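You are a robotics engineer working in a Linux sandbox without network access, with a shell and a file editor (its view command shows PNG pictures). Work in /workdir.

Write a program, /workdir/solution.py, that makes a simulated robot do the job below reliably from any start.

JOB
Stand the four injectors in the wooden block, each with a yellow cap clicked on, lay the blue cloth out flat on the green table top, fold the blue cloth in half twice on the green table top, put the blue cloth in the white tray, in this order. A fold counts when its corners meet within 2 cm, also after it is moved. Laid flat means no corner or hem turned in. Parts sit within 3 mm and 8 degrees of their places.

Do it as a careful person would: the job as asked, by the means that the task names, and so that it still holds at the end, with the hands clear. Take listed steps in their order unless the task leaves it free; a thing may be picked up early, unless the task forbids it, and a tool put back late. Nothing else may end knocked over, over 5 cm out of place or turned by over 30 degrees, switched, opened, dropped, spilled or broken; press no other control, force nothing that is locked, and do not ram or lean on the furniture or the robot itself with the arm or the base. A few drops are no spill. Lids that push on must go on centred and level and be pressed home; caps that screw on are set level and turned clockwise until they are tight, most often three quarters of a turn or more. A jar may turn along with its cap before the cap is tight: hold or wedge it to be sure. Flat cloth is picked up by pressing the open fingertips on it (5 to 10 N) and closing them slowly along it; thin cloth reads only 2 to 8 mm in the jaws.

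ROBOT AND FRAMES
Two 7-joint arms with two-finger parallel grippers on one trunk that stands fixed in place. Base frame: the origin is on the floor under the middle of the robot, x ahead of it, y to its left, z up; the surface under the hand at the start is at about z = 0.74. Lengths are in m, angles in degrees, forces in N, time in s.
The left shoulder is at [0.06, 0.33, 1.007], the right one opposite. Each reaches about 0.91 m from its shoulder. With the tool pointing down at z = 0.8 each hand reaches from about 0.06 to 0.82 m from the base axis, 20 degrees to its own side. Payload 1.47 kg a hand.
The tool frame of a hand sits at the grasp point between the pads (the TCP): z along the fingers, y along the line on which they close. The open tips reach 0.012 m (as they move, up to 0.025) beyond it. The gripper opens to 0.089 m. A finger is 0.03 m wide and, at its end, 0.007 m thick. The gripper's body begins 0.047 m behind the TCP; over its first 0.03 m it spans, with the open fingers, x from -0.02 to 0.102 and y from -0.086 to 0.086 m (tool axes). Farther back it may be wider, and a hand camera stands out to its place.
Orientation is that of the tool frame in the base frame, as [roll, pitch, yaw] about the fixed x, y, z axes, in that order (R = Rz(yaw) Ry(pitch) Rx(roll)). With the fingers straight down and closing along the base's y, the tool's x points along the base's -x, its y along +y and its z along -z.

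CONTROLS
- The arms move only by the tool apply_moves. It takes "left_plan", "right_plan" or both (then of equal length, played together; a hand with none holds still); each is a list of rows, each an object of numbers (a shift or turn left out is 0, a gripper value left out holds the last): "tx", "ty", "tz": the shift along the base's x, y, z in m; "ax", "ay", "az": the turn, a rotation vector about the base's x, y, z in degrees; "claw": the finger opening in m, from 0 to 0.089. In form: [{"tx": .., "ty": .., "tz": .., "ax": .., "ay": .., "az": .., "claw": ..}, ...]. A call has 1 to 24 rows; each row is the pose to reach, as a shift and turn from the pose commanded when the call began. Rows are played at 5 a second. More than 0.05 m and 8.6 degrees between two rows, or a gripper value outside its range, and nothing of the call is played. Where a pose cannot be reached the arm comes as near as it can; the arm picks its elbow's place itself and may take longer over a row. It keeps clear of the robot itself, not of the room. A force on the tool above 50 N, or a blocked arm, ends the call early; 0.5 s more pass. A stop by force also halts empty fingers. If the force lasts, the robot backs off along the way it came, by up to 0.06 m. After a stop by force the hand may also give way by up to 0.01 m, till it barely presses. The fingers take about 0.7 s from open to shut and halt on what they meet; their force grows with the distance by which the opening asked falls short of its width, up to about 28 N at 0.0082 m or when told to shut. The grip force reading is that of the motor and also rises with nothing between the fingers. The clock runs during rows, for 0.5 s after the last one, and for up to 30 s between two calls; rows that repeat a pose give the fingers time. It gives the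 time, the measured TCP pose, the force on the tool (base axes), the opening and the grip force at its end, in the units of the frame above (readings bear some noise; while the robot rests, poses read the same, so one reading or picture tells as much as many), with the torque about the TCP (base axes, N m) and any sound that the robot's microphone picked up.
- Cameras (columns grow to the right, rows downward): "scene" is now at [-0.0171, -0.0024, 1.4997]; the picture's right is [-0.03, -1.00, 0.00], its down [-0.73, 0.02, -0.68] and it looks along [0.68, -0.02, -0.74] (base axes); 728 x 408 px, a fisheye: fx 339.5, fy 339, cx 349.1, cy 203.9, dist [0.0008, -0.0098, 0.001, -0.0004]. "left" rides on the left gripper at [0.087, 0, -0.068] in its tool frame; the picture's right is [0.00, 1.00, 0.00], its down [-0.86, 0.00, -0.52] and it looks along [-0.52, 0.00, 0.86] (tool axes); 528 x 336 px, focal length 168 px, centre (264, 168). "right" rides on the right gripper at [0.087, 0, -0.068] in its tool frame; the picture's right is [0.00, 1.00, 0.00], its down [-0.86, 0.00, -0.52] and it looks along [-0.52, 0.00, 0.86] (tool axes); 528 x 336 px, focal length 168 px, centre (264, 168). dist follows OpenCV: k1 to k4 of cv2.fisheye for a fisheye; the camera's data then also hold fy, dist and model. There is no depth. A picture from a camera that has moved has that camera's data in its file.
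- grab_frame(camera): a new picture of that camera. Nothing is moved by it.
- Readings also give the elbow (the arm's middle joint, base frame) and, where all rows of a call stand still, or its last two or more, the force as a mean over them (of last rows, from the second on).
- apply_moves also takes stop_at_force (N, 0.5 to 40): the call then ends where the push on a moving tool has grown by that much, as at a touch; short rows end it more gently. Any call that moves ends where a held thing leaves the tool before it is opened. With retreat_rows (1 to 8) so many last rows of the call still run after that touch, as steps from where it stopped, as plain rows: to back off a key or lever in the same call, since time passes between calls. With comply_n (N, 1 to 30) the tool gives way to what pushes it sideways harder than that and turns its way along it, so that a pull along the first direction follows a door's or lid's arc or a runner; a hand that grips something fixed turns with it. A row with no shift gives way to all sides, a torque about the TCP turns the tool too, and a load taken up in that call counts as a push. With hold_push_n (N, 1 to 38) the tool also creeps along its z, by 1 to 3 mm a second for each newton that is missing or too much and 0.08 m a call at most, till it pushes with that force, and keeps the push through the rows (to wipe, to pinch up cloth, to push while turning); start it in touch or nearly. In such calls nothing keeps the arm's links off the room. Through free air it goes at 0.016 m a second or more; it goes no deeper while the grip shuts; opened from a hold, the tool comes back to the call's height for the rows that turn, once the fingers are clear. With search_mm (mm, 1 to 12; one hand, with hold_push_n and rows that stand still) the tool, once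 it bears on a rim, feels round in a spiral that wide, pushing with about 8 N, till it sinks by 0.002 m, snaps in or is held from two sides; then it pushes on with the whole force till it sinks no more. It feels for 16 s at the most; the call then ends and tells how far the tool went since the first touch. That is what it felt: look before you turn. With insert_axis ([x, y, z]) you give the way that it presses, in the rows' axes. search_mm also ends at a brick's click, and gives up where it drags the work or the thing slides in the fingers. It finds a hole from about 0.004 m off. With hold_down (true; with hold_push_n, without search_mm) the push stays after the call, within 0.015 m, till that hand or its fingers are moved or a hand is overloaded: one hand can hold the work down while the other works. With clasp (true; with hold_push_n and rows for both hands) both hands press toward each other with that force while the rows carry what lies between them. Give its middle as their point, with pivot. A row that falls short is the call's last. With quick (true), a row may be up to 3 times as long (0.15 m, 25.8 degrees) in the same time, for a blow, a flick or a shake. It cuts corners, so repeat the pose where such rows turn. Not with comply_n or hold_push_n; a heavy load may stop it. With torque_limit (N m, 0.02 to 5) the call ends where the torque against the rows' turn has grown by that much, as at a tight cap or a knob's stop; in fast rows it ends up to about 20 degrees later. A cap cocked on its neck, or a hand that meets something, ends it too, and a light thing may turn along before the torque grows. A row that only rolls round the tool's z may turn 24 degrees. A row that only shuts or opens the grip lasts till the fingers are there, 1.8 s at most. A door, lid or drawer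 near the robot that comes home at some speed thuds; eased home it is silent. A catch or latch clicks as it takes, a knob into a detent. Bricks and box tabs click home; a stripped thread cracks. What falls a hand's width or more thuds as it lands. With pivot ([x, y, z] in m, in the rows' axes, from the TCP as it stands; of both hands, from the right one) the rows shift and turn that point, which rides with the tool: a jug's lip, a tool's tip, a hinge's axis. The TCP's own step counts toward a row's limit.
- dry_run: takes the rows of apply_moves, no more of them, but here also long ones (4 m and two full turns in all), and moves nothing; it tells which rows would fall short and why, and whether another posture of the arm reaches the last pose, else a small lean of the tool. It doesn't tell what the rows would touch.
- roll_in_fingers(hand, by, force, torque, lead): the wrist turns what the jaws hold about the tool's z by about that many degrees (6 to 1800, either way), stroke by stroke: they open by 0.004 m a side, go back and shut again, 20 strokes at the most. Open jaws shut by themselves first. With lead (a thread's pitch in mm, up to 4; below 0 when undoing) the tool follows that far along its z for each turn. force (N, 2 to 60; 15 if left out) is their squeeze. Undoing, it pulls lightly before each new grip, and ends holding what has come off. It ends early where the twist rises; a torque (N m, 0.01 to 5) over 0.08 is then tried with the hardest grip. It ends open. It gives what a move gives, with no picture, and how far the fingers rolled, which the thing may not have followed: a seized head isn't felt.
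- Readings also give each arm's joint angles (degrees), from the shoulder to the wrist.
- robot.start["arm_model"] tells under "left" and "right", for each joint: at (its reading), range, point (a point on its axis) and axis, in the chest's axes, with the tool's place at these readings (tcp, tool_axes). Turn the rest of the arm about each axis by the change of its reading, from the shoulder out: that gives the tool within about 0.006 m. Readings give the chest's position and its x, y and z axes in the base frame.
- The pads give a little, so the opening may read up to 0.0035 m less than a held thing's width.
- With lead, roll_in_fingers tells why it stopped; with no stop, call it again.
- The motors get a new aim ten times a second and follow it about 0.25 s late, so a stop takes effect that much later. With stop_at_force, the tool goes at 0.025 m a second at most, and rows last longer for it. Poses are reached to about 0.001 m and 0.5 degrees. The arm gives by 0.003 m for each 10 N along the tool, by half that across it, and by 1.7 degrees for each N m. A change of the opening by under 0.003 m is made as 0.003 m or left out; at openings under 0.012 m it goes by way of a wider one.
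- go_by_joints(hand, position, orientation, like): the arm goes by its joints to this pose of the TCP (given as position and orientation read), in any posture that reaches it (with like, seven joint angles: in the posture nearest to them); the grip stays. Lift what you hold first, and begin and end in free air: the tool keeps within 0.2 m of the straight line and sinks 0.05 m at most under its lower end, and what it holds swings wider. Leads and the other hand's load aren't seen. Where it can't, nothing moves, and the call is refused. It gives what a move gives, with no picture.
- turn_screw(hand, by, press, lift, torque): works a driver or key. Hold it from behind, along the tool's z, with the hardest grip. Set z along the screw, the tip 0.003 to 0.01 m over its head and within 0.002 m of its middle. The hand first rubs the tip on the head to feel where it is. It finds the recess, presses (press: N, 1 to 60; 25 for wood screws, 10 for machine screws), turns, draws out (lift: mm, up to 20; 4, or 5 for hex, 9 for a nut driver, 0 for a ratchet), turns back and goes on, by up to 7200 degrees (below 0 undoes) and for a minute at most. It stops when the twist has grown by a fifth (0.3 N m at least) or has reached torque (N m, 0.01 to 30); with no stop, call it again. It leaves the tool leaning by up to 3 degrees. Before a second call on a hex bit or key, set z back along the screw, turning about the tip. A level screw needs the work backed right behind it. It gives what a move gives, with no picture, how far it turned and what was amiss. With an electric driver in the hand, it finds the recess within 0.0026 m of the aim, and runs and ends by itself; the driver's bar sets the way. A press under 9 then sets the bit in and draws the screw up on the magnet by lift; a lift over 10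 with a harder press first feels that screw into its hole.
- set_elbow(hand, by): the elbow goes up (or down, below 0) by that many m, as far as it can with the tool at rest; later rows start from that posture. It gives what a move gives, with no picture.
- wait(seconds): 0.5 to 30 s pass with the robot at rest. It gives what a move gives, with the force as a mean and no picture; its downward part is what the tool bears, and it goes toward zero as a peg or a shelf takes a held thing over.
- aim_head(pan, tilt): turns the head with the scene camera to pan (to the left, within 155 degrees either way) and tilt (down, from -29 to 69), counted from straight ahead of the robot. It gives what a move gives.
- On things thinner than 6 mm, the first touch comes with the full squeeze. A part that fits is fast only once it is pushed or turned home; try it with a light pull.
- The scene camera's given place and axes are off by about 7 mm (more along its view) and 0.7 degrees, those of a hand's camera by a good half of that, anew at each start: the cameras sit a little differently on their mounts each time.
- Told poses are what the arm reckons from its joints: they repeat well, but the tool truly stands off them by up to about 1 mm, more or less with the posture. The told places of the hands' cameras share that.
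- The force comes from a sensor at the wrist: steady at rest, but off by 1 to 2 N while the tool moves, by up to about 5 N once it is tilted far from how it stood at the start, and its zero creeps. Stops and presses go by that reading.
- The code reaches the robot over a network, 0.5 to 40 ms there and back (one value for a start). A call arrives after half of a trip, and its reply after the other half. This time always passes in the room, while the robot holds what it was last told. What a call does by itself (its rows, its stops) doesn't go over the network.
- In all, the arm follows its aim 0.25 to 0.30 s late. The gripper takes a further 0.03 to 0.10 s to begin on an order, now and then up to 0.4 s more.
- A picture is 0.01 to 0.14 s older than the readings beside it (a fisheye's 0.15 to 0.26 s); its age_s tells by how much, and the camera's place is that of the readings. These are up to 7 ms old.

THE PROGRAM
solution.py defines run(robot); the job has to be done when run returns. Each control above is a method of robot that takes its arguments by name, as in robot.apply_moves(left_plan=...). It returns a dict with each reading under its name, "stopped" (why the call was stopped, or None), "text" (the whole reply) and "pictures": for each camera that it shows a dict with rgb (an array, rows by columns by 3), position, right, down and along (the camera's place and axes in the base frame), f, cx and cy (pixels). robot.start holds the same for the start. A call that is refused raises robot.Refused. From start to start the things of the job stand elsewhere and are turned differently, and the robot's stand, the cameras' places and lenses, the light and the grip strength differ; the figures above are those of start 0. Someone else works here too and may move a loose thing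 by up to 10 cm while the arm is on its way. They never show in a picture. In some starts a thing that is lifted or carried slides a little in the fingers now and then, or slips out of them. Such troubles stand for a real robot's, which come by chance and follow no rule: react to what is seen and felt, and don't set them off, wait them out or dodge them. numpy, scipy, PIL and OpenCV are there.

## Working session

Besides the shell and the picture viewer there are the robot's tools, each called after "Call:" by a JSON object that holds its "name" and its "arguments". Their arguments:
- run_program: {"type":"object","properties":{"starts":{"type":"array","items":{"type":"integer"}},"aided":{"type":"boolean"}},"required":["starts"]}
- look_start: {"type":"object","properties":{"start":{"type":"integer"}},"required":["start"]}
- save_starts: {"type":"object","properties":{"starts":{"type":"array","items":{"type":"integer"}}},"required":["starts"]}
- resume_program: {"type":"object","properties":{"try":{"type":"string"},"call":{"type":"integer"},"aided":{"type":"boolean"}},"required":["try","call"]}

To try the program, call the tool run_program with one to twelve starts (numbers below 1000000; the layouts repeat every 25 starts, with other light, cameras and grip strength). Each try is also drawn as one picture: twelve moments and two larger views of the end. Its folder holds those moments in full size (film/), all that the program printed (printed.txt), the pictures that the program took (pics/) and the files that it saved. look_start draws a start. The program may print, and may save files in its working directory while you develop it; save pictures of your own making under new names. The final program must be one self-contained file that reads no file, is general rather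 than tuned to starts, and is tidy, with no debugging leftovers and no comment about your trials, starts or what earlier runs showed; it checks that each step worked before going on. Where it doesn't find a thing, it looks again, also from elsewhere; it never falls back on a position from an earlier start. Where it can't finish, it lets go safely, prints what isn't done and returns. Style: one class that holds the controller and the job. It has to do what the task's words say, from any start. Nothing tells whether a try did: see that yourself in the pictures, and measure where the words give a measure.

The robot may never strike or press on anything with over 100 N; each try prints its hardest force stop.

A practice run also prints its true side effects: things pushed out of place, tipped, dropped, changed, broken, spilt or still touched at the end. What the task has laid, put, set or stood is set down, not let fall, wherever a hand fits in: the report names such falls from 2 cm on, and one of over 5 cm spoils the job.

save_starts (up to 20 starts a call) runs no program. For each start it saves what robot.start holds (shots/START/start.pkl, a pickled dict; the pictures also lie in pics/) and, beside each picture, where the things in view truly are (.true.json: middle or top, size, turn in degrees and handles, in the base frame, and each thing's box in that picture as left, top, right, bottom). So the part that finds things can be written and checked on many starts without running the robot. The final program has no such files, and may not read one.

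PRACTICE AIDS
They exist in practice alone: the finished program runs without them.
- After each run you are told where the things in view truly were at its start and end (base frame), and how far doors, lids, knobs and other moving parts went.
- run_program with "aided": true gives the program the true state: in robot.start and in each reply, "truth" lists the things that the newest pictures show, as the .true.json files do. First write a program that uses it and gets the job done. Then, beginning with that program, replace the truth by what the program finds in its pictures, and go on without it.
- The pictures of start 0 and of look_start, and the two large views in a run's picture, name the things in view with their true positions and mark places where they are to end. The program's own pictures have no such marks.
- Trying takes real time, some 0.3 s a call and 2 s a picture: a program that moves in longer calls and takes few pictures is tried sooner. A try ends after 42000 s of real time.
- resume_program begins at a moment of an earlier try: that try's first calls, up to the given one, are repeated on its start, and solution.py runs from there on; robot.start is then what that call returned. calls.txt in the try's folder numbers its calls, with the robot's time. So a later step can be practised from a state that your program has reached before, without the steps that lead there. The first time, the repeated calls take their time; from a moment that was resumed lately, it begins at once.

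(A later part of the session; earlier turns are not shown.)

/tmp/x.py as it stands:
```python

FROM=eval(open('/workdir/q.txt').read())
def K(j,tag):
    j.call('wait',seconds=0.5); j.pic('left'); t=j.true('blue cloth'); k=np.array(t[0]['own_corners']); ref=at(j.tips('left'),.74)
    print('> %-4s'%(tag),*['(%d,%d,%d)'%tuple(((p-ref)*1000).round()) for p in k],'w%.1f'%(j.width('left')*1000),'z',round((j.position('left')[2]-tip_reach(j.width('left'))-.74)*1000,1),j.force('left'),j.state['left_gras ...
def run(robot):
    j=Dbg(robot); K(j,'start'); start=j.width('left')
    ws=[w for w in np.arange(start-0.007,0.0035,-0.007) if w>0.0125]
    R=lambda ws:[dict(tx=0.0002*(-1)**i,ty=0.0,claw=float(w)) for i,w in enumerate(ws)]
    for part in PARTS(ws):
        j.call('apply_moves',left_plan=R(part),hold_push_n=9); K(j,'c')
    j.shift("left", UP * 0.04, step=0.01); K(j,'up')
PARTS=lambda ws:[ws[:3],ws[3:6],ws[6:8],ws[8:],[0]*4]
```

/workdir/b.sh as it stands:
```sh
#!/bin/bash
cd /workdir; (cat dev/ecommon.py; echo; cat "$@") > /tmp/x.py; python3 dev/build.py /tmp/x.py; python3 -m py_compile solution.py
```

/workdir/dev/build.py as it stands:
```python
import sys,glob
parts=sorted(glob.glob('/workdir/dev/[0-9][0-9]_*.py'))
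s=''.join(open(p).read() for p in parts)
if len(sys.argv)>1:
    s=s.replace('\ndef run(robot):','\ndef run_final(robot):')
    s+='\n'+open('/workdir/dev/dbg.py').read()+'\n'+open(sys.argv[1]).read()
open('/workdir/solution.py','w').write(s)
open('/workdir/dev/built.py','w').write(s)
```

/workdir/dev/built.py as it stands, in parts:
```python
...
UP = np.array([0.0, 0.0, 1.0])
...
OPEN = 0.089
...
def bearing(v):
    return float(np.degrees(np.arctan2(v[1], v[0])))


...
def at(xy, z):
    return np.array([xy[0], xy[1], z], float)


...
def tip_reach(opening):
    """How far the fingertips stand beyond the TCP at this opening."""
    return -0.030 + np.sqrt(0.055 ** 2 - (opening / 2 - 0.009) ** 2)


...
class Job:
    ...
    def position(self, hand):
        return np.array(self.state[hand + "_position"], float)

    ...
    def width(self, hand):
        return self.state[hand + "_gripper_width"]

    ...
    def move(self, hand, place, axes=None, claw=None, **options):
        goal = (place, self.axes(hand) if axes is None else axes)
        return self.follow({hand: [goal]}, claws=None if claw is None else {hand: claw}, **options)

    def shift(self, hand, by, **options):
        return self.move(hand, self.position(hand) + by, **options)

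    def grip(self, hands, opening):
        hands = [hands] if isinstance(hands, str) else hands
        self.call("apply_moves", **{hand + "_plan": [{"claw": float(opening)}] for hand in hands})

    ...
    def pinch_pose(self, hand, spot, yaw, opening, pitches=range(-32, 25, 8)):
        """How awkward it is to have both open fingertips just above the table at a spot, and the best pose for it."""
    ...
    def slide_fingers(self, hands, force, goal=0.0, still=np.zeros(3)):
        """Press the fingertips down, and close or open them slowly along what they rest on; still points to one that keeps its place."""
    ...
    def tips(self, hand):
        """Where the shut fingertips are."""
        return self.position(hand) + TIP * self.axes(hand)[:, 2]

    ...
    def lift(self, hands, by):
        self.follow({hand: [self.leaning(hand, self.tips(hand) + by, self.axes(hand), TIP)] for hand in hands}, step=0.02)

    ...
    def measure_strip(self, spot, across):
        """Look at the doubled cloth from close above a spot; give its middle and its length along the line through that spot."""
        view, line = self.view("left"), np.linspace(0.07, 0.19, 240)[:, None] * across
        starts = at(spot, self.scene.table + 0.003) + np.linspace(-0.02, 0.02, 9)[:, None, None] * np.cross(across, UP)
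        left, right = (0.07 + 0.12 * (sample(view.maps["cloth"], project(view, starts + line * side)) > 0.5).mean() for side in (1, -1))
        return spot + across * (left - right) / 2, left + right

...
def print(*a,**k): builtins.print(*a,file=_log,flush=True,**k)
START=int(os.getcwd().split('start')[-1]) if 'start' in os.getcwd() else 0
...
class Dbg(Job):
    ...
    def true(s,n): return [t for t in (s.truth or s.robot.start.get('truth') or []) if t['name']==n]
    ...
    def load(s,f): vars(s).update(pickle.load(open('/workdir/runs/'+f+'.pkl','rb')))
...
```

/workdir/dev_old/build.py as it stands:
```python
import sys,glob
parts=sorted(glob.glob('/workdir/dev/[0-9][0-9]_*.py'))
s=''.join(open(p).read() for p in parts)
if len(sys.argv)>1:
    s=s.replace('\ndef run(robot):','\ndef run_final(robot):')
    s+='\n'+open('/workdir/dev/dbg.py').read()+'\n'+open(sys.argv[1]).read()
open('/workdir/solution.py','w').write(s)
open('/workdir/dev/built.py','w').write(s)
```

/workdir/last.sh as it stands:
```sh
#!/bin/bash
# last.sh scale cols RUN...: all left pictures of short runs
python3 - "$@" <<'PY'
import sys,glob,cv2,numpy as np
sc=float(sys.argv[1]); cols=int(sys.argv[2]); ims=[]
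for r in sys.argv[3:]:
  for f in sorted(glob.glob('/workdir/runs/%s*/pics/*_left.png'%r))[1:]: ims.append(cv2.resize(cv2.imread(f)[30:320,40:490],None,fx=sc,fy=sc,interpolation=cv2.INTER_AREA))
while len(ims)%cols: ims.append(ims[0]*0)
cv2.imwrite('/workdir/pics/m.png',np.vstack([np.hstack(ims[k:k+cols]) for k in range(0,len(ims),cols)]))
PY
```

```bash
cd /workdir && cat dev/14_cloth.py; cat dev/06_cloth.py; cat dev/ecommon.py
```

```text
    # ------------------------------------------------------------------ handling the cloth

    def choose_spot(self):
        """The roomiest place near the table's front edge for the cloth to lie flat."""
        scene, board = self.scene, self.scene.boxes["board"]
        grid = level_grid(at(board.top + [0.1, -0.4, 0], scene.table + 0.008), (0.3, 0.4), 0.005)
        views = [self.watch("right", at(board.top + [0.08, side, 0], scene.table + 0.36), grid[20:-20:20, 20:-20:20].reshape(-1, 3), attitude(0, -15))
                 for side in (-0.55, -0.4)]
        taken = ndimage.binary_dilation(evidence(views, "gaudy", grid)[0] > 0.45) & (inside_by(scene.edges, grid) > 0.02)
        taken |= np.min([box_distance(box, grid) for box in scene.boxes.values()], axis=0) < 0.003
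        room = ndimage.distance_transform_cdt(~taken, metric="chessboard") * 0.005 - CLOTH / 2
        brink = np.abs(inside_by(scene.edges, grid) - CLOTH / 2 - 0.022)
        score = np.minimum(room, 0.04) - 2 * brink - 0.05 * np.abs(grid[..., 1] - board.top[1] + 0.35)
        self.taken = grid[taken]
        self.spot = at(grid[np.unravel_index(np.argmax(score), score.shape)], scene.table)
        if DEBUG: print('spot', self.spot - board.top, room.flat[np.argmax(score)])

    def see_cloth(self, hand="right", near=None):
        """Look at the cloth from above, and from other places if it is not all in view."""
        near, cloth = self.spot if near is None else near, None
        for shift in ((0, 0), (0, -0.25), (0.15, 0), (0, 0.15)):
            middle = at(near + at(shift, 0) if cloth is None else cloth.middle, self.scene.table)
            targets = middle + lattice((-0.17, 0, 0.17), (-0.22, 0, 0.22), [0])
            back = min(0.7 - middle[0], 0)
            views = [self.watch(hand, middle + [back, side, 0.37], targets, attitude(0, -15)) for side in (0.06, -0.06)]
            cloth = find_cloth(views, self.scene)
            if cloth is not None and cloth.whole and apart(cloth.middle, middle) < 0.2:
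                break
        if cloth is None:
            raise Trouble("the blue cloth is not to be seen on the table")
        cloth.views = views
        return cloth

    def awkwardness(self, hand, poses, opening):
        """The arm's worst strain at some poses, and much more where the hand lacks room there."""
        points = placed(gripper_points(opening), poses)
        fingers = gripper_points(opening)[:, 2] > -0.02
        points[:, fingers, 2] = np.maximum(points[:, fingers, 2], self.scene.table + 0.009)
        gap = clearance(obstacles(self.scene), points).min()
        return max(0.9, *(strain(self.posture(hand, *pose)) for pose in poses)) + 500 * max(0.01 - gap, 0)

    def pinch_pose(self, hand, spot, yaw, opening, pitches=range(-32, 25, 8)):
        """How awkward it is to have both open fingertips just above the table at a spot, and the best pose for it."""
        options = []
        for pitch in pitches:
            axes = attitude(yaw, pitch)
            place = at(spot, self.scene.table + 0.009 + 0.012 * abs(axes[2, 0])) - axes[:, 2] * tip_reach(opening)
            options.append((self.awkwardness(hand, [(place, axes), (place + UP * 0.07, axes)], opening) + abs(pitch) / 40, (place, axes)))
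        return min(options, key=lambda option: option[0])

    def part_arms(self):
        """Take both hands out to their sides, whichever of them is in the other's way."""
        for hand in ("right", "left", "right"):
            self.park(hand)

    def come_down(self, poses, opening):
        """Bring the hands to poses just above the cloth, from their own sides if they meet closely; tell whether they got there."""
        if not all(within_reach(self.posture(hand, *pose), 25) for hand, pose in poses.items()):
            return False
        spare = max(0.16 - np.ptp([place[1] for place, _ in poses.values()]), 0) / 2 * (len(poses) - 1)
        middle = np.mean([place for place, _ in poses.values()], axis=0)
        above = {hand: self.leaning(hand, place + [0, SIDE[hand] * spare, 0.07] + (place - middle) * 3 * spare, axes) for hand, (place, axes) in poses.items()}
        order = sorted(poses, key=lambda hand: apart(self.position(hand), self.spot))
        for hands in (order, order[::-1]):
            if all(self.travel(hand, above[hand], opening) for hand in hands):
                self.follow({hand: [(place + UP * 0.04, axes)] * bool(spare) + [(place, axes)] for hand, (place, axes) in poses.items()}, step=0.02)
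                if all(np.linalg.norm(self.position(hand) - poses[hand][0]) < 0.012 for hand in poses):
                    return True
            self.part_arms()
        return False

    def slide_fingers(self, hands, force, goal=0.0, still=np.zeros(3)):
        """Press the fingertips down, and close or open them slowly along what they rest on; still points to one that keeps its place."""
        self.call("apply_moves", **{hand + "_plan": [{}] * 3 for hand in hands}, hold_push_n=force)
        for _ in range(4):
            start = min(map(self.width, hands))
            step = np.copysign(0.007, goal - start)
            openings = [width for width in np.arange(start + step, goal - step / 2, step) if width > 0.0125] + [goal] * (2 if goal else 4)
            shifts = [still[:2] * (max(start, 0.008) - max(width, 0.008)) * 0.52 + [0.0002 * (-1) ** index, 0] for index, width in enumerate(openings)]
            rows = [dict(zip(("tx", "ty", "claw"), map(float, (*shift, width)))) for shift, width in zip(shifts, openings)]
            if not self.call("apply_moves", **{hand + "_plan": rows for hand in hands}, hold_push_n=force)["stopped"]:
                break

    def pinch(self, spots, opening=0.046, force=9, tries=3, widths=(0.0018, 0.0095), **options):
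        """Press the open fingertips on the cloth and close them along it; spots gives each hand its place and yaw."""
        hands = list(spots)
        for wider, aside in ((0, 0), (0.007, 0.003), (0.014, -0.003))[:tries]:
            poses = {hand: self.pinch_pose(hand, spot + heading(yaw + 90) * aside, yaw, opening + wider, *pitches)
                     for hand, (spot, yaw, *pitches) in spots.items() if hand in hands}
            if max(cost for cost, _ in poses.values()) > 4 or not self.come_down({hand: poses[hand][1] for hand in hands}, opening + wider):
                return False
            self.slide_fingers(hands, force, **options)
            self.follow({hand: [self.position(hand) + UP * 0.012] for hand in hands}, step=0.01)
            if DEBUG: print('  #%d pinch' % self.n, {hand: ((self.tips(hand) - self.spot).round(3), round(spots[hand][1]), self.width(hand)) for hand in hands})
            hands = [hand for hand in hands if not widths[0] < self.width(hand) < widths[1]]
            if not hands:
                return True
            self.let_go(*hands)
        return False

    def tips(self, hand):
        """Where the shut fingertips are."""
        return self.position(hand) + TIP * self.axes(hand)[:, 2]

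    def has_cloth(self, *hands):
        return all(0.0008 < self.width(hand) < 0.02 for hand in hands)

    def pinch_tip(self, hand, tip, inward, goal, depth=0.031):
        """The spot for a ridge along the middle of a tip, with the yaw from which its heading turns best to the goal."""
        spot, turn = tip + inward * depth, wrap(goal - bearing(inward))
        azimuth = self.azimuth(hand, spot)
        turn += azimuth - self.azimuth(hand, self.spot)
        self.facing[hand] = min((0, 180), key=lambda flip: max(abs(wrap(bearing(inward) + flip - azimuth) + part * turn) for part in (0, 1)))
        return {hand: (spot, bearing(inward) + self.facing[hand])}

    def carry(self, paths, headings, step=0.03, roll=0.0, slant=0.0):
        """Lead the fingertips through their points, the held cloth turned to these headings as far as the wrists allow."""
        poses = {}
        for hand, path in paths.items():
            axes, azimuth = self.axes(hand), self.azimuth(hand, self.position(hand))
            yaw = azimuth + wrap(bearing(axes[:, 0] + np.cross(axes[:, 1], -UP)) - azimuth)
            yaw += wrap(headings[hand] + self.facing[hand] - yaw)
            yaws = [np.clip(yaw, *(self.azimuth(hand, point) + np.array([-155, 155]))) for point in path]
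            poses[hand] = [self.leaning(hand, point, trailing(yaw, roll, slant), TIP) for point, yaw in zip(path, yaws)]
        self.follow(poses, step=step)
        return self.has_cloth(*paths)

    def lift(self, hands, by):
        self.follow({hand: [self.leaning(hand, self.tips(hand) + by, self.axes(hand), TIP)] for hand in hands}, step=0.02)

    def let_go(self, *hands, opening=0.03):
        self.grip(hands, opening)
        backs = {hand: self.position(hand) - self.axes(hand)[:, 2] * 0.045 for hand in hands}
        self.follow({hand: [back, back + UP * 0.05] for hand, back in backs.items()}, step=0.02)

    def release(self):
        """Bring the cloth down well within the table, if a hand still has it, and let go."""
        hands = [hand for hand in HANDS if self.has_cloth(hand)]
        for hand in set(HANDS) - set(hands):
            self.park(hand)
        if hands and max(self.tips(hand)[2] for hand in hands) > self.scene.table + 0.03:
            middle = np.mean([self.tips(hand) for hand in hands], axis=0)
            ways = at(self.spot + [0.03, -0.03, 0], middle[2]) - middle, self.spot + [0.03, -0.03, 0.025] - middle
            self.follow({hand: [self.position(hand) + way for way in ways] for hand in hands}, step=0.03)
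        if hands:
            self.let_go(*hands)
        if "left" in hands:
            self.park("left")

    def tighten(self, most):
        """Draw the hands apart until the cloth between them is taut; give half their distance."""
        way = unit(self.position("left") - self.position("right"))
        self.call("wait", seconds=0.5)
        rest = (self.force("right") - self.force("left")) @ way / 2
        while True:
            half = np.linalg.norm(self.tips("left") - self.tips("right")) / 2
            pull = (self.force("right") - self.force("left")) @ way / 2 - rest
            if DEBUG: print('   taut %.4f %.2f' % (half, pull), self.width("left"), self.width("right"))
            if pull > 0.8 or half > most or not self.has_cloth(*HANDS):
                return half
            if not self.follow({hand: [self.position(hand) + way * SIDE[hand] * 0.003] for hand in HANDS}):
                return half

    def clear_until(self, start, end):
        """The farthest point on the way from start to end that leaves room for the fingers."""
        points = start + np.linspace(0, 1, 41)[:, None] * (end - start)
        room = np.minimum(np.linalg.norm(points[:, None, :2] - self.taken[:, :2], axis=2).min(axis=1) - 0.03, inside_by(self.scene.edges, points) - 0.012)
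        blocked = np.flatnonzero(room < min(room[0], 0))
        return points[blocked[0] - 1] if len(blocked) else end

    def stroke_poses(self, hand, start, end, way, lean):
        """The poses with the shut fingertips just above the ends of a stroke, broadside to a direction and leaning that way."""
        options = []
        for shorter, side, tilt in product((0, 0.02, 0.04, 0.06), (90, -90), (lean, lean - 15, lean - 30)):
            axes = spin(np.cross(UP, [max(way[0], 0), way[1], 0]) * np.radians(tilt)) @ attitude(bearing(way) + side)
            poses = [self.leaning(hand, at(spot, self.scene.table + 0.009), axes, TIP) for spot in (start - way * shorter, end)]
            twist = abs(wrap(bearing(way) + side - self.azimuth(hand, start)))
            options.append((self.awkwardness(hand, poses, 0.0) + 40 * shorter + (lean - tilt) / 40 + twist / 400, poses))
        return min(options, key=lambda option: option[0])[1]

    def sweep(self, paths, force=7):
        """Press the shut fingertips on the cloth at the first poses of their paths, and draw them along the others."""
        if not self.come_down({hand: path[0] for hand, path in paths.items()}, 0.0):
            return
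        self.call("apply_moves", **{hand + "_plan": [{}] * 3 for hand in paths}, hold_push_n=force)
        self.follow({hand: [(place + UP * (self.position(hand) - path[0][0]), axes) for place, axes in path[1:]] for hand, path in paths.items()},
                    step=0.015, hold_push_n=force, stop_at_force=18)
        if DEBUG: print('  #%d drag' % self.n, *[(hand[0], ((paths[hand][0][0] - self.spot)[:2] * 1000).round(), ((self.tips(hand) - self.spot) * 1000).round(), self.force(hand).round()) for hand in paths], self.state["stopped"] or '')
        self.lift(paths, UP * 0.07)

    def drag(self, strokes):
        """Draw the cloth along in straight strokes; strokes gives each hand its start and end."""
        middle, paths = np.mean([start for start, _ in strokes.values()], axis=0), {}
        for hand, (start, end) in strokes.items():
            way, lean = (start - middle, 12) if len(strokes) > 1 else (end - start, 0)
            paths[hand] = self.stroke_poses(hand, start, self.clear_until(start, end), unit(at(way, 0)), lean)
        self.sweep(paths)

    def rim_spot(self, cloth, way):
        """A place on the table just within the cloth's rim, as far out in a direction as there is one."""
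        outline = cloth.outline[inside_by(self.scene.edges, cloth.outline) > 0]
        offsets = outline - cloth.middle
        rim = outline[np.argmax(offsets @ way - 0.3 * np.abs(offsets @ np.cross(UP, way)))]
        return rim + inward_from(cloth, rim) * 0.02

    def fetch(self, cloth):
        """Drag the cloth by its rim across its spot, or lift it there from the tray or the board."""
        if min(box_distance(box, cloth.middle) for box in self.scene.boxes.values()) > 0.04:
            way = unit(at(self.spot + [0.04, 0, 0] - cloth.middle, 0))
            self.drag({"right": (self.rim_spot(cloth, heading(bearing(way) + 20)), self.spot + [0.04, 0, 0] + way * 0.09)})
            return
        self.park("right")
        spot = min((cloth.middle, *(cloth.middle + cloth.corners) / 2), key=lambda spot: self.pinch_pose("left", spot, 0, 0.046)[0])
        self.facing["left"] = 0
        if self.pinch({"left": (spot, 0)}, widths=(0.0015, 0.02)):
            self.carry({"left": [spot + [-0.03, -0.03, 0.3], self.spot + [0.15, 0, 0.3], self.spot + [0, -0.1, 0.02]]}, {"left": 0})

    def pull_out(self, cloth, direction, other=None):
        """Draw two places of the cloth's rim, opposite ones if no other is named, toward where they belong when it lies flat."""
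        ways = dict(zip(HANDS, (heading(direction), heading(direction + 180 if other is None else other))))
        self.drag({hand: (self.rim_spot(cloth, way), self.spot + way * (CLOTH / 2 - 0.012) / np.abs(way).max()) for hand, way in ways.items()})

    def take_edge(self, cloth, edge):
        """Pinch the two corners at the ends of an edge."""
        spots = {}
        for hand, tip in zip(HANDS, edge):
            spots.update(self.pinch_tip(hand, tip, inward_from(cloth, tip), -SIDE[hand] * 135))
        return self.pinch(spots)

    def carry_edge(self, middles, half, turn=0.0):
        """Lead the middle of the edge that the hands hold through these points, turned so far from lying across."""
        return self.carry({hand: [middle + heading(turn + 90) * SIDE[hand] * half for middle in middles] for hand in HANDS},
                          {hand: turn - SIDE[hand] * 135 for hand in HANDS})

    def lay_flat(self):
        """Let the cloth hang from two corners in front of the table, and draw it on over the edge, which combs it out."""
        left, right = map(self.tips, HANDS)
        half, turn = min(apart(left, right) / 2 - 0.005, 0.118), wrap(bearing(left - right) - 90)
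        middle, brink = at((left + right) / 2, self.spot[2]), self.spot - [inside_by(self.scene.edges, self.spot), 0, 0]
        self.lift(HANDS, UP * 0.04)
        for part in (0.0, 0.33, 0.67, 1.0):
            if not self.carry_edge([middle + (self.spot - middle) * part + UP * (0.15 + 0.18 * part)], half, turn * (1 - part)):
                return False
        half = self.tighten(0.15)
        path = [(-0.035, 0.33), (-0.035, 0.14), (0.04, 0.07), (0.14, 0.03), (0.25, 0.012)]
        return self.carry_edge([brink + [x, 0, z] for x, z in path] + [self.spot + [0.135, 0, 0.005]], half)

    def shake_out(self, cloth):
        """Let the cloth hang from one corner, so that its folds fall open, and draw it on to the table again."""
        tip = min(cloth.corners, key=lambda corner: corner[0] + corner[1])
        if self.pinch(self.pinch_tip("right", tip, inward_from(cloth, tip), 90), 0.04, 5):
            path = [(0, -0.08, 0.2), (0, 0.08, 0.46), (0, 0.08, 0.4), (0.02, -0.05, 0.15), (0.03, -0.2, 0.02)]
            self.carry({"right": [self.spot + point for point in path]}, {"right": 90})

    def turn_cloth(self, cloth, way):
        """Turn the cloth on the table by a quarter, to the left (1) or to the right (-1)."""
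        paths = {}
        for hand in HANDS:
            radius = SIDE[hand] * np.clip(extent(cloth, cloth.middle, heading(90 - 45 * way) * SIDE[hand]) - 0.04, 0.07, 0.15)
            paths[hand] = [self.leaning(hand, at(middle + heading(90 + turn) * radius, self.scene.table + 0.009),
                                        attitude(self.azimuth(hand, self.spot) + turn), TIP)
                           for middle, turn in zip(np.linspace(cloth.middle, self.spot, 7), np.linspace(-45, 45, 7) * way)]
        self.sweep(paths)

    def wipe_hem(self, cloth):
        """Slide the cloth's near side out over the table's edge and back, which turns out a hem that lies under it."""
        starts = cloth.middle + (edge_of(cloth, -1) - cloth.middle) * [0.55, 0.7, 0]
        self.drag({hand: (start, start - [0.1, 0, 0]) for hand, start in zip(HANDS, starts)})
        self.release()
        self.pull_out(self.see_cloth(), 45, -45)

    def spread_cloth(self, folded):
        """Pull the cloth out, comb it over the table's edge, wipe out its hems and square it up, until it lies flat at its spot."""
        squares, pulls, combs, wipes, diagonal, way, combed = 0, 0, 0, 0, 0, 0, np.nan
        targets = self.spot + np.array([heading(angle) for angle in (-135, -45, 45, 135)]) * CLOTH / np.sqrt(2)
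        for step in range(100):
            cloth = self.see_cloth()
            misses, edge = np.linalg.norm(cloth.corners - targets, axis=1), best_edge(cloth, combed)
            ready = edge and (pulls >= 4 or cloth.share > 0.7) and edge.cost < 2.2 + 0.1 * pulls ** 2
            if DEBUG: print('  flat %.4f' % unflatness(cloth), (misses * 1000).round(), edge and (round(edge.cost, 1), round(edge.turn)))
            if unflatness(cloth) < min(0.0055 + 0.001 * squares + 0.0005 * combs, 0.0105) and misses.max() < 0.025:
                return cloth
            if apart(cloth.middle, self.spot) > 0.14:
                self.fetch(cloth)
            elif folded or pulls > 8:
                self.shake_out(cloth)
                folded, pulls, combed = False, 0, np.nan
            elif cloth.share > (0.8 if squares < 2 else 0.92) and misses.max() < 0.08 and squares < 4:
                diagonal = 1 - diagonal if squares else np.argmax(misses[:2] + misses[2:])
                self.pull_out(cloth, 45 + 90 * diagonal)
                squares += 1
            elif combs and not pulls and wipes < 4 and cloth.share > 0.8 and unflatness(cloth) < 0.05:
                way = way or np.sign(np.argmax(np.linalg.norm(cloth.corners - cloth.frame, axis=1)) - 1.5)
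                self.turn_cloth(cloth, way)
                self.release()
                self.wipe_hem(self.see_cloth())
                squares, wipes, combed = 1, wipes + 1, combed + 90 * way
            elif ready and abs(edge.turn) > 105:
                self.turn_cloth(cloth, -np.sign(edge.turn))
                pulls, combed = pulls + 1, combed - 90 * np.sign(edge.turn)
            elif ready and self.take_edge(cloth, edge.ends):
                self.lay_flat()
                squares, pulls, combs, wipes, way, combed = 0, 0, combs + 1, 0, 0, 0
            else:
                self.release()
                self.pull_out(cloth, (25, 160, 70, 115)[step % 4])
                pulls += 1
            self.release()
        raise Trouble("the blue cloth does not come to lie flat")

# ---------------------------------------------------------------------- the cloth's outline

def find_cloth(views, scene):
    """The patch of the table that all views show blue: its points, outline and share of the whole cloth."""
    step = 0.002
    grid = level_grid(at(scene.boxes["board"].top + [0.15, -0.38, 0], scene.table + 0.003), (0.4, 0.56), step)
    shown, count = np.ones(grid.shape[:2]), np.zeros(grid.shape[:2])
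    for view in views:
        pixels = project(view, grid)
        seen = sample(view.free, pixels) > 0.99
        shown, count = np.where(seen, np.minimum(shown, sample(view.maps["cloth"], pixels)), shown), count + seen
    mask = (shown > 0.5) & (count > 0) & (inside_by(scene.edges, grid) > -0.015) & (box_distance(scene.boxes["basket"], grid) > 0.03)
    labels, _ = ndimage.label(ndimage.binary_opening(mask))
    sizes = np.bincount(labels.ravel())[1:]
    if not len(sizes) or sizes.max() * step ** 2 < 0.04 * CLOTH ** 2:
        return None
    mask = ndimage.binary_fill_holes(labels == 1 + np.argmax(sizes))
    columns, rows = max(cv2.findContours(mask.astype(np.uint8), cv2.RETR_EXTERNAL, cv2.CHAIN_APPROX_NONE)[0], key=len)[:, 0].T
    cloth = Record(points=grid[mask], outline=grid[rows, columns], share=mask.sum() * (step / CLOTH) ** 2,
                   whole=count[ndimage.binary_dilation(mask, iterations=2)].min() > 0)
    cloth.middle = cloth.points.mean(axis=0)
    box = cv2.boxPoints(cv2.minAreaRect(cloth.outline[:, :2].astype(np.float32)))
    cloth.frame = np.array(sorted((at(corner, grid[0, 0, 2]) for corner in box), key=lambda corner: bearing(corner - cloth.middle)))
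    sides = [unit(b - a) for a, b in zip(cloth.frame, np.roll(cloth.frame, -1, axis=0))]
    cloth.corners = np.array([cloth.outline[np.argmax(cloth.outline @ (before - after))] for before, after in zip(np.roll(sides, 1, axis=0), sides)])
    return cloth


def inward_from(cloth, tip, reach=0.06):
    """The direction from a tip of the outline into the cloth."""
    return unit(cloth.points[np.linalg.norm(cloth.points - tip, axis=1) < reach].mean(axis=0) - tip)


def edge_of(cloth, way):
    """The two far (1) or near (-1) corners, the left one first."""
    corners = cloth.corners[np.argsort(-way * cloth.corners[:, 0])[:2]]
    return corners[np.argsort(-corners[:, 1])]


def crease_of(cloth):
    """The middle of the folded cloth's left side, and the direction in which that side faces."""
    outward, middle = heading(wrap(bearing(cloth.frame[1] - cloth.frame[0]), 90) + 90), cloth.frame.mean(axis=0)
    return middle + outward * extent(cloth, middle, outward), outward


def extent(cloth, start, way):
    """How far the cloth reaches from a place in a direction."""
    offsets = cloth.outline - start
    return (offsets @ way)[np.abs(offsets @ np.cross(UP, way)) < 0.02].max(initial=0)


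def sharp_tips(cloth):
    """The tips of the outline, clockwise, each with the angle that the cloth fills around it."""
    outline = cloth.outline[::2]
    distances = np.linalg.norm(outline[:, None, :2] - cloth.points[::3, :2], axis=2)
    area = 3 * cloth.share * CLOTH ** 2 / len(cloth.points)
    angles = np.mean([(distances < reach).sum(axis=1) * area / (np.pi * reach ** 2) * 360 for reach in (0.025, 0.05)], axis=0)
    near = np.linalg.norm(outline[:, None] - outline, axis=2) < 0.03
    tips = [(outline[index], angles[index]) for index in range(len(outline))
            if angles[index] < 145 and index == np.argmin(np.where(near[index], angles, 360))]
    return sorted(tips, key=lambda tip: -bearing(tip[0] - cloth.middle))


def whole_edges(cloth):
    """Pairs of tips that may be the ends of one side, each with a cost; the left end first, as seen from the cloth."""
    edges = []
    for (left, left_angle), (right, right_angle) in permutations(sharp_tips(cloth), 2):
        outward = np.cross(UP, unit(right - left))
        beyond = ((cloth.points - left) @ outward > 0.01).mean()
        cost = abs(apart(left, right) - CLOTH) / 0.02 + (abs(left_angle - 100) + abs(right_angle - 100)) / 20 + beyond / 0.04
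        edges.append(Record(ends=(left, right), turn=bearing(outward), cost=cost))
    return edges


def best_edge(cloth, combed):
    """The likeliest whole side, or None; one that faces the robot counts less, and so does the one last combed from."""
    edges = whole_edges(cloth)
    for edge in edges:
        edge.cost += 1.0 * (abs(edge.turn) > 105) + 2.5 * (abs(wrap(edge.turn - combed)) < 45)
    return min(edges, key=lambda edge: edge.cost, default=None)


def unflatness(cloth):
    """How far the outline falls short of the whole square: at its corners, in its size, or on average along two sides."""
    sizes = np.linalg.norm(cloth.frame[:2] - cloth.frame[1:3], axis=1)
    missing = sizes.prod() - cloth.share * CLOTH ** 2
    return max(np.linalg.norm(cloth.corners - cloth.frame, axis=1).max(), CLOTH + 0.003 - sizes.min(), missing / (2 * CLOTH))


def misfold(cloth, size):
    """How far the sides of the outline differ from those of a cloth folded to this depth and width."""
    sides = [np.linalg.norm(corners - np.roll(corners, -1, axis=0), axis=1).reshape(2, 2) for corners in (cloth.corners, cloth.frame)]
    return np.abs(np.vstack(sides) - size - 0.003).max()


def is_folded(cloth, within):
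    return misfold(cloth, (CLOTH / 2, CLOTH / 2)) < within
```

```bash
cd /workdir && ./h.sh 115 | cut -c1-330; cat dev/e44.py; cat dev/e43.py; cat dev/e36.py; ls runs | tail -8
```

```text
228 DONE 661
229 DONE 982
234 DONE 471
236 DONE 781
250 
  #427 m1 6  2 op 78.8 w 4.3 asym -3.9 rest 197 S31(-13,-24)(-16,-24)(-21,-22) m2 4 | TRAY sp-252 S31(-13,-24)(-16,-24)(-21,-22) m 4 w0.0108 | TRAY sp15 S13(-3,2)(-4,1)(-7,7) m 8 | TRAY sp15 S13(-2,2)(-4,1)(-7,7) m 10 DONE 540
251 
  #182 m1 6  2 op 83.2 w 4.9 asym 19.6 rest 220 S116(55,-102)(44,-70)(43,-64) m2 42 DONE 238
252 
  #226 m1 7  2 op 82.4 w 4.7 asym 0.3 rest 200 S11(-3,-6)(2,-10)(-3,-3) m2 10 w0.0094 | TRAY sp19 S17(-4,1)(-1,-2)(-3,15) m 7 | TRAY sp19 S18(-4,1)(-1,-3)(-4,15) m 8 DONE 339
255 
  #253 m1 5  2 op 81.1 w 4.0 asym -19.1 rest 220 S56(13,-15)(16,-50)(50,-23) m2 48 DONE 309
256 
  #227 m1 5  2 op 82.3 w 4.4 asym 1.1 rest 200 S14(4,-10)(5,-11)(6,-4) m2 6 w0.0068 | TRAY sp17 S14(0,1)(-1,0)(1,9) m 11 | TRAY sp17 S14(0,0)(-2,0)(0,8) m 11 DONE 340
257 
  #212 m1 7  2 op 83.0 w 6.5 asym 1.2 rest 209 S15(-1,-9)(5,-13)(2,-5) m2 8 w0.0065 | TRAY sp24 S19(-3,0)(1,14)(1,-5) m 11 | TRAY sp25 S17(-3,0)(0,-5)(0,12) m 8 DONE 323
262 
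  #236 m1 5  2 op 81.8 w 4.0 asym 5.0 rest 204 S88(44,-76)(20,-70)(42,-70) m2 40 DONE 293
263 
  #355 m1 7  2 op 82.1 w 3.8 asym -1.3 rest 201 S17(5,-11)(4,-13)(9,-9) m2 4 w0.0083 | TRAY sp16 S18(2,1)(0,2)(7,11) m 14 | TRAY sp16 S19(2,1)(-1,2)(7,10) m 14 DONE 467
def run(robot):
    j=Dbg(robot); j.limit=2500; j.until=T0+5700
    try:
        j.do(); print('DONE',j.n,j.state['clock'],time.time()-T0)
    except Exception:
        print('Error at end')
FROM=eval(open('/workdir/q.txt').read())
def run(robot):
    j=Dbg(robot); j.load('%s_start%d/st%d'%(FROM[START][0],START,FROM[START][1])); j.scene.views=[]
    try:
        j.second_fold(j.see_cloth()); c=j.see_cloth(); print('  mis2 %.4f' % misfold(c, (CLOTH / 2, CLOTH / 2))); print(j.put_in_tray(c)); j.withdraw()
    except Exception:
        import traceback; print('>',traceback.format_exc())
def run(robot):
    j=Dbg(robot); j.limit=680; j.REST,j.GOAL=((0.205,0.038),(0.178,0.032))[START in (202,204,207,211,214)]; t0=time.time()
    try:
        j.set_up()
        j.scene.things=[make_thing('injector',h+UP*0.005,UP,(n,i)) for n in ('block','rack') for i,h in enumerate(holes_of(j.scene.boxes[n]))]
        j.put_away_cloth(); t=j.scene.boxes['tray']; K=np.array(j.true('blue cloth')[0]['own_corners']).mean(0)
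        for e in ((-0.03,-0.05,0.14),(-0.02,-0.14,0.1)): j.watch('left',K+e,K+lattice((-.03,.06),(-.03,.06),[0]),attitude(0,-30))
        j.withdraw()
        print('DONE',j.n,j.state['clock'],time.time()-t0)
    except Exception:
        import traceback; print(traceback.format_exc())
115_start252
115_start255
115_start256
115_start257
115_start262
115_start263
116_start251
117_start251
```

```bash
cd /workdir && cat pc.sh; for s in 250 251 252 255 256 257 262 263; do grep -h " loop " runs/115_start$s/log.txt; done; ls runs/115_start251/pics | tail -22; sed -n 183,210p runs/115_start251/calls.txt | cut -c1-150
```

```text
#!/bin/bash
# pc.sh RUN lo hi [scale cols]: pictures taken between two calls
python3 - "$@" <<'PY'
import sys,glob,cv2,numpy as np
d=glob.glob('/workdir/runs/'+sys.argv[1]+'*')[0]; sc=float(sys.argv[2]); cols=int(sys.argv[3])
g=[int(l.split()[0]) for l in open(d+'/calls.txt') if l.split()[-1]=='grab_frame']
fs=sorted(glob.glob(d+'/pics/*.png'),key=lambda f:int(f.split('/')[-1].split('_')[0]))[3:]; g=g[-len(fs):]
ims=[]
for a in sys.argv[4:]:
  lo,hi=(int(x) for x in (a.split('-')*2)[:2])
  for n,f in zip(g,fs):
    if lo<=n<=hi:
        i=cv2.resize(cv2.imread(f),(int(528*sc),int(336*sc)),interpolation=cv2.INTER_AREA if sc<1 else cv2.INTER_CUBIC); cv2.putText(i,'#%d p%s'%(n,f.split('/')[-1].split('_')[0]),(2,12),0,0.4,(0,255,255),1); ims.append(i)
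cols=min(cols,len(ims))
while len(ims)%cols: ims.append(ims[0]*0)
cv2.imwrite('/workdir/pics/m.png',np.vstack([np.hstack(ims[k:k+cols]) for k in range(0,len(ims),cols)]))
PY
  #452 loop 2 op 78.8 w 4.3 asym -3.9 rest 197
  #206 loop 2 op 83.2 w 4.9 asym 19.6 rest 220
  #250 loop 2 op 82.4 w 4.7 asym 0.3 rest 200
  #277 loop 2 op 81.1 w 4.0 asym -19.1 rest 220
  #251 loop 2 op 82.3 w 4.4 asym 1.1 rest 200
  #236 loop 2 op 83.0 w 6.5 asym 1.2 rest 209
  #260 loop 2 op 81.8 w 4.0 asym 5.0 rest 204
  #379 loop 2 op 82.1 w 3.8 asym -1.3 rest 201
236_left.json
236_left.png
243_left.json
243_left.png
244_left.json
244_left.png
247_left.json
247_left.png
249_left.json
249_left.png
253_left.json
253_left.png
255_left.json
255_left.png
258_left.json
258_left.png
263_left.json
263_left.png
271_right.json
271_right.png
274_right.json
274_right.png
183 383.4 s apply_moves
184 388.2 s apply_moves
185 389.3 s wait
186 389.3 s grab_frame
187 391.3 s apply_moves
188 392.5 s apply_moves
189 394.1 s apply_moves
190 395.5 s apply_moves
191 397.3 s apply_moves
192 398.3 s wait
193 398.3 s grab_frame
194 400.3 s apply_moves
195 401.5 s apply_moves
196 403.5 s apply_moves
197 404.9 s apply_moves
198 406.7 s apply_moves
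199 407.7 s wait
200 407.8 s grab_frame
201 409.8 s apply_moves
202 410.9 s apply_moves
203 414.7 s apply_moves
204 416.5 s apply_moves
205 417.6 s wait
206 417.6 s grab_frame
207 417.6 s grab_frame
208 420.1 s apply_moves
209 423.1 s apply_moves
210 423.1 s grab_frame
```

```bash
cd /workdir && ./last.sh 0.8 3 117 && cat runs/117_start251/log.txt
```

```text
> start (-67,-145,1) (-66,-142,5) (-68,139,12) (-73,143,1) w84.0 z 1.9 [-0.9  1.8  7.6] 2.9 0.762 412.0
> c    (-65,-136,1) (-65,-132,5) (-68,128,12) (-73,132,1) w61.2 z 2.0 [ 0.7  0.5 11.6] 3.5 0.771 414.4
> c    (-65,-126,1) (-65,-122,5) (-68,117,12) (-73,121,1) w40.9 z 2.2 [ 0.4  1.5 10.2] 1.9 0.774 417.3
> c    (-66,-118,1) (-66,-114,5) (-69,110,11) (-73,114,1) w26.9 z 1.9 [-0.3  0.6  9.1] 0.6 0.772 420.3
> c    (-68,-112,1) (-67,-108,5) (-64,107,12) (-69,110,1) w12.3 z 1.9 [-0.2  0.6  8.8] 4.2 0.776 422.6
> c    (-67,-112,1) (-66,-108,5) (-70,99,11) (-69,110,1) w5.9 z 1.9 [-0.1  0.5  8.4] 11.3 0.784 429.8
> up   (-69,-100,1) (-69,-97,5) (-97,63,6) (-84,101,1) w3.8 z 36.3 [-0.1  0.2 -0.3] 27.9 0.812 432.7
```

View /workdir/pics/m.png

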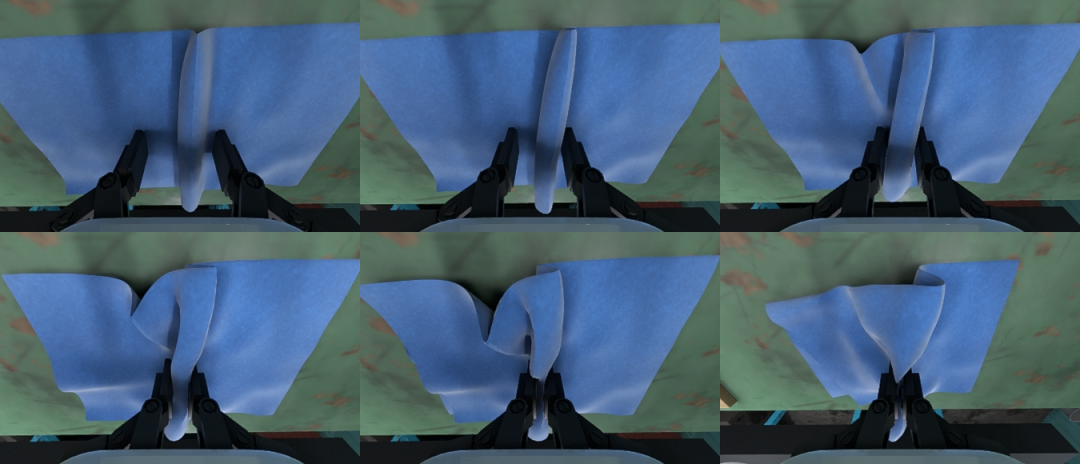

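```bash
cd /workdir && cat > dev/e49.py <<'E'
FROM=eval(open('/workdir/q.txt').read())
def K(j,tag):
    m,L=j.measure_strip(j.tips('left'),j.across); t=j.true('blue cloth'); k=np.array(t[0]['own_corners']); ref=at(j.tips('left'),.74)
    print('> %-6s'%(tag),*['(%d,%d,%d)'%tuple(((p-ref)*1000).round()) for p in k],'w%.1f'%(j.width('left')*1000),'z',round((j.position('left')[2]-tip_reach(j.width('left'))-.74)*1000,1),'L%.0f asym %.1f'%(L*1000,2000*(m-j.tips('left'))@j.across),t[0]['top_z'])
    return m,L
def run(robot):
  try:
    j=Dbg(robot); j.load('%s_start%d/st%d'%(FROM[START][0],START,FROM[START][1])); j.scene.views=[]
    across=j.across=j.axes('left')[:,1]*np.sign(j.axes('left')[1,1]); spot=j.tips('left')
    def pose(opening, above=0.0):
        place, axes = j.pinch_pose("left", spot + across * 0.0007, bearing(across) - 90, opening, [0])[1]
        return place + UP * above, axes
    j.move('left',*pose(OPEN,0.06),claw=OPEN,step=0.012)
    spot,L=K(j,'start'); op=L-0.241
    j.move('left',*pose(op),claw=op,step=0.012); j.slide_fingers(['left'],9); K(j,'shut')
    j.shift('left',UP*0.03,step=0.01); K(j,'up'); j.shift('left',-UP*0.014,step=0.01); _,L=K(j,'down')
    op=max(L-0.205,0.026); j.grip(['left'],op); K(j,'open')
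    j.move('left',*pose(op),claw=op,step=0.012); j.slide_fingers(['left'],9); K(j,'shut')
    j.shift('left',UP*0.04,step=0.01); K(j,'up'); j.lift(['left'],UP*0.11); K(j,'hang')
  except Exception:
    import traceback; print('>',traceback.format_exc())
E
echo "{251:('115',182),255:('115',253),262:('115',236)}" > q.txt; ./b.sh dev/e49.py
```

```text
(no output)
```

Call:
{"name": "resume_program", "arguments": {"try": "115_start251", "call": 202, "aided": true}}

```text
start 251: the program ran to its end; ended at 411 s after 0 calls; force stops 0; side effects: wiper is still touched; picture: runs/118_start251/film.png
truly, at the start (base frame, m): tested injector middle [0.57, 0.344, 0.802], turned -90.0 degrees; tested injector middle [0.57, 0.298, 0.802], turned -90.0 degrees; tested injector middle [0.57, 0.252, 0.802], turned -90.0 degrees; tested injector middle [0.57, 0.206, 0.802], turned -90.0 degrees; yellow dust cap middle [0.528, 0.278, 0.759], turned -95.0 degrees; yellow dust cap middle [0.529, 0.33, 0.759], turned 143.0 degrees; yellow dust cap middle [0.407, 0.355, 0.759], turned 63.0 degrees; blue cloth middle [0.413, -0.366, 0.757], its own corners [[0.519, -0.292, 0.741], [0.479, -0.402, 0.741], [0.343, -0.378, 0.741], [0.331, -0.284, 0.741]], 29% lying open; green table top top [0.67, 0.09, 0.74], turned -90.0 degrees; cloth tray top [0.74, 0.275, 0.744], turned -90.0 degrees; carrying block middle [0.472, 0.275, 0.777], turned -90.0 degrees; injector board middle [0.48, 0.275, 0.77], turned -90.0 degrees; orange t-shirt middle [0.463, 0.555, 0.783], its own corners (two of the hem, then the upper outer ends) [[0.344, 0.555, 0.749], [0.502, 0.571, 0.745], [0.364, 0.44, 0.756], [0.385, 0.636, 0.749]], the middle of its top edge [0.591,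 0.484, 0.746], 14% lying open; laundry tray middle [0.47, 0.547, 0.762], turned -90.0 degrees
truly, at the end (base frame, m): tested injector middle [0.57, 0.298, 0.802], turned -90.0 degrees; tested injector middle [0.57, 0.252, 0.802], turned -90.0 degrees; tested injector middle [0.57, 0.206, 0.802], turned -90.0 degrees; blue cloth middle [0.444, -0.076, 0.743], its own corners [[0.372, -0.22, 0.741], [0.373, -0.217, 0.745], [0.371, 0.064, 0.752], [0.366, 0.068, 0.741]], 46% lying open; red peg middle [0.685, -0.255, 0.746], turned -4.0 degrees; yellow peg middle [0.685, -0.305, 0.746], turned 5.0 degrees; carrying block middle [0.472, 0.275, 0.777], turned -90.0 degrees; injector board middle [0.48, 0.275, 0.77], turned -90.0 degrees; peg tin middle [0.795, -0.275, 0.755], turned 0.0 degrees
```

```bash
cd /workdir; ./last.sh 0.6 4 118 && cat runs/118_start251/log.txt
```

```text
Traceback (most recent call last):
  File "<stdin>", line 6, in <module>
    return _nx.concatenate(arrs, 0, dtype=dtype, casting=casting)
           ~~~~~~~~~~~~~~~^^^^^^^^^^^^^^^^^^^^^^^^^^^^^^^^^^^^^^^
ValueError: need at least one array to concatenate
```

View /workdir/pics/m.png

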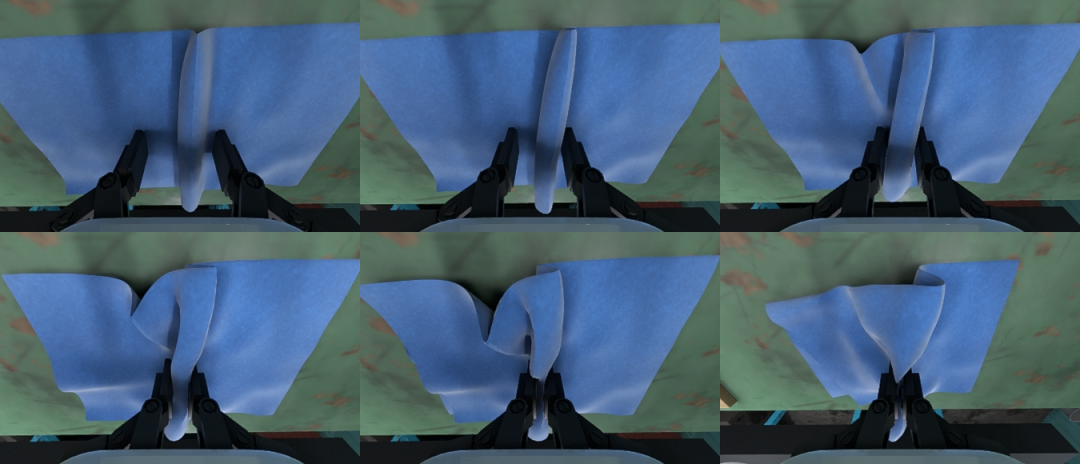

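```bash
cd /workdir && cat runs/118_start251/log.txt; ls runs/115_start251/*.pkl | tail -4; sed -n 1,110p dev/10_motion.py
```

```text
> Traceback (most recent call last):
  File "solution.py", line 2300, in run
    j.move('left',*pose(OPEN,0.06),claw=OPEN,step=0.012)
    ~~~~~~^^^^^^^^^^^^^^^^^^^^^^^^^^^^^^^^^^^^^^^^^^^^^^
  File "solution.py", line 1048, in move
    return self.follow({hand: [goal]}, claws=None if claw is None else {hand: claw}, **options)
           ~~~~~~~~~~~^^^^^^^^^^^^^^^^^^^^^^^^^^^^^^^^^^^^^^^^^^^^^^^^^^^^^^^^^^^^^^^^^^^^^^^^^
  File "solution.py", line 2230, in follow
    ok=Job.follow(s,paths,**k)
  File "solution.py", line 1039, in follow
    if self.call("apply_moves", **plans, **options)["stopped"]:
       ~~~~~~~~~^^^^^^^^^^^^^^^^^^^^^^^^^^^^^^^^^^^
  File "solution.py", line 2220, in call
    if s.n>s.limit or time.time()>s.until: raise RuntimeError('call limit')
                                           ^^^^^^^^^^^^^^^^^^^^^^^^^^^^^^^^
RuntimeError: call limit

runs/115_start251/st182.pkl
runs/115_start251/st235.pkl
runs/115_start251/st73.pkl
runs/115_start251/st87.pkl

class Job:
    """The controller of the two arms, and the job that they do."""

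    def __init__(self, robot):
        self.robot = robot
        self.state = robot.start
        self.models = {hand: Record(**{key: np.array(value, float) for key, value in robot.start["arm_model"][hand].items()})
                       for hand in HANDS}
        self.chest = np.array(robot.start["chest position"], float)
        self.mounts = {hand: np.zeros(6) for hand in HANDS}
        self.gains = {hand: np.ones(3, np.float32) for hand in HANDS}
        self.scene = Record(table=0.74, boxes={}, things=[], heaps=[], edges=None, area=None)
        self.heard = ""
        self.least_room = ROOMY
        self.failed = []
        self.doubted = []
        self.tipped = []
        self.slid = {}
        self.clicked = set()
        self.spot = None
        self.taken = None
        self.facing = {}
        self.steps_done = 0

    # ------------------------------------------------------------------ readings

    def call(self, name, **arguments):
        reply = getattr(self.robot, name)(**arguments)
        if "left_position" in reply:
            self.state = reply
        self.heard += "".join(line for line in reply["text"].splitlines() if line.startswith("heard"))
        return reply

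    def position(self, hand):
        return np.array(self.state[hand + "_position"], float)

    def axes(self, hand):
        return Rotation.from_euler("xyz", self.state[hand + "_orientation"], degrees=True).as_matrix()

    def joints(self, hand):
        return np.array(self.state[hand + "_joint angles"], float)

    def width(self, hand):
        return self.state[hand + "_gripper_width"]

    def force(self, hand):
        return np.array(self.state[hand + "_force"], float)

    # ------------------------------------------------------------------ postures

    def azimuth(self, hand, place):
        """The direction from the hand's shoulder to a place."""
        return bearing(np.asarray(place) - self.chest - self.models[hand].point[0])

    def posture(self, hand, place, axes, near=None):
        """The joint angles of the plain elbow-up posture for a pose, or None; near is a posture to go on from."""
        if near is None:
            swing = self.azimuth(hand, place - 0.2 * axes[:, 2])
            twist = wrap(bearing(axes[:, 0] + np.cross(axes[:, 1], -UP)) - swing)
            joints = np.array([-SIDE[hand] * swing, 0.0, 0.0, 110.0, 0.0, 70.0, SIDE[hand] * twist])
        else:
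            joints = np.array(near, float)
        moving = [0, 1, 3, 4, 5, 6]
        for _ in range(30):
            reached, turned, jacobian, _ = arm_chain(self.models[hand], joints)
            miss = np.r_[place - self.chest - reached, cv2.Rodrigues(axes @ turned.T)[0][:, 0]]
            if np.abs(miss).max() < 0.001:
                if near is None:
                    joints[6] = wrap(joints[6])
                return joints
            part = jacobian[:, moving]
            change = np.degrees(np.linalg.solve(part.T @ part + 1e-4 * np.eye(6), part.T @ miss))
            joints[moving] += change * min(1.0, 20.0 / np.abs(change).max())
        return None

    def path_strain(self, hand, poses):
        """The worst strain of the arm along a path of poses."""
        joints, worst = None, 0.0
        for place, axes in self.between(poses, 0.06, 20.0):
            joints = self.posture(hand, place, axes, joints)
            if joints is not None and place is poses[0][0] and apart(place, self.position(hand)) < 0.002:
                joints[6] = self.joints(hand)[6] + wrap(joints[6] - self.joints(hand)[6])
            worst = max(worst, strain(joints))
            if worst > 2:
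                break
        return worst

    def leaning(self, hand, place, axes, beyond=0.0, elbow=58):
        """The pose with the TCP, or a point beyond it, at a place, leaning out or in only as much as the reach demands."""
        across = heading(self.azimuth(hand, place) - 90)
        for lean in range(0, 76, 4) if apart(place, self.chest + self.models[hand].point[0]) > 0.4 else range(0, -62, -4):
            turned = spin(across * np.radians(lean)) @ axes
            if within_reach(self.posture(hand, place - beyond * turned[:, 2], turned), elbow):
                break
        return place - beyond * turned[:, 2], turned

    # ------------------------------------------------------------------ moving

    @staticmethod
    def steps(start, end, step, turn):
        angle = Rotation.from_matrix(end[1] @ start[1].T).magnitude()
        return max(int(np.ceil(max(np.linalg.norm(end[0] - start[0]) / step, np.degrees(angle) / turn) - 1e-6)), 1)

    @staticmethod
    def leg(start, end, count):
        vector = Rotation.from_matrix(end[1] @ start[1].T).as_rotvec()
        return [(start[0] + (end[0] - start[0]) * part, spin(vector * part) @ start[1])
                for part in np.arange(1, count + 1) / count]
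```

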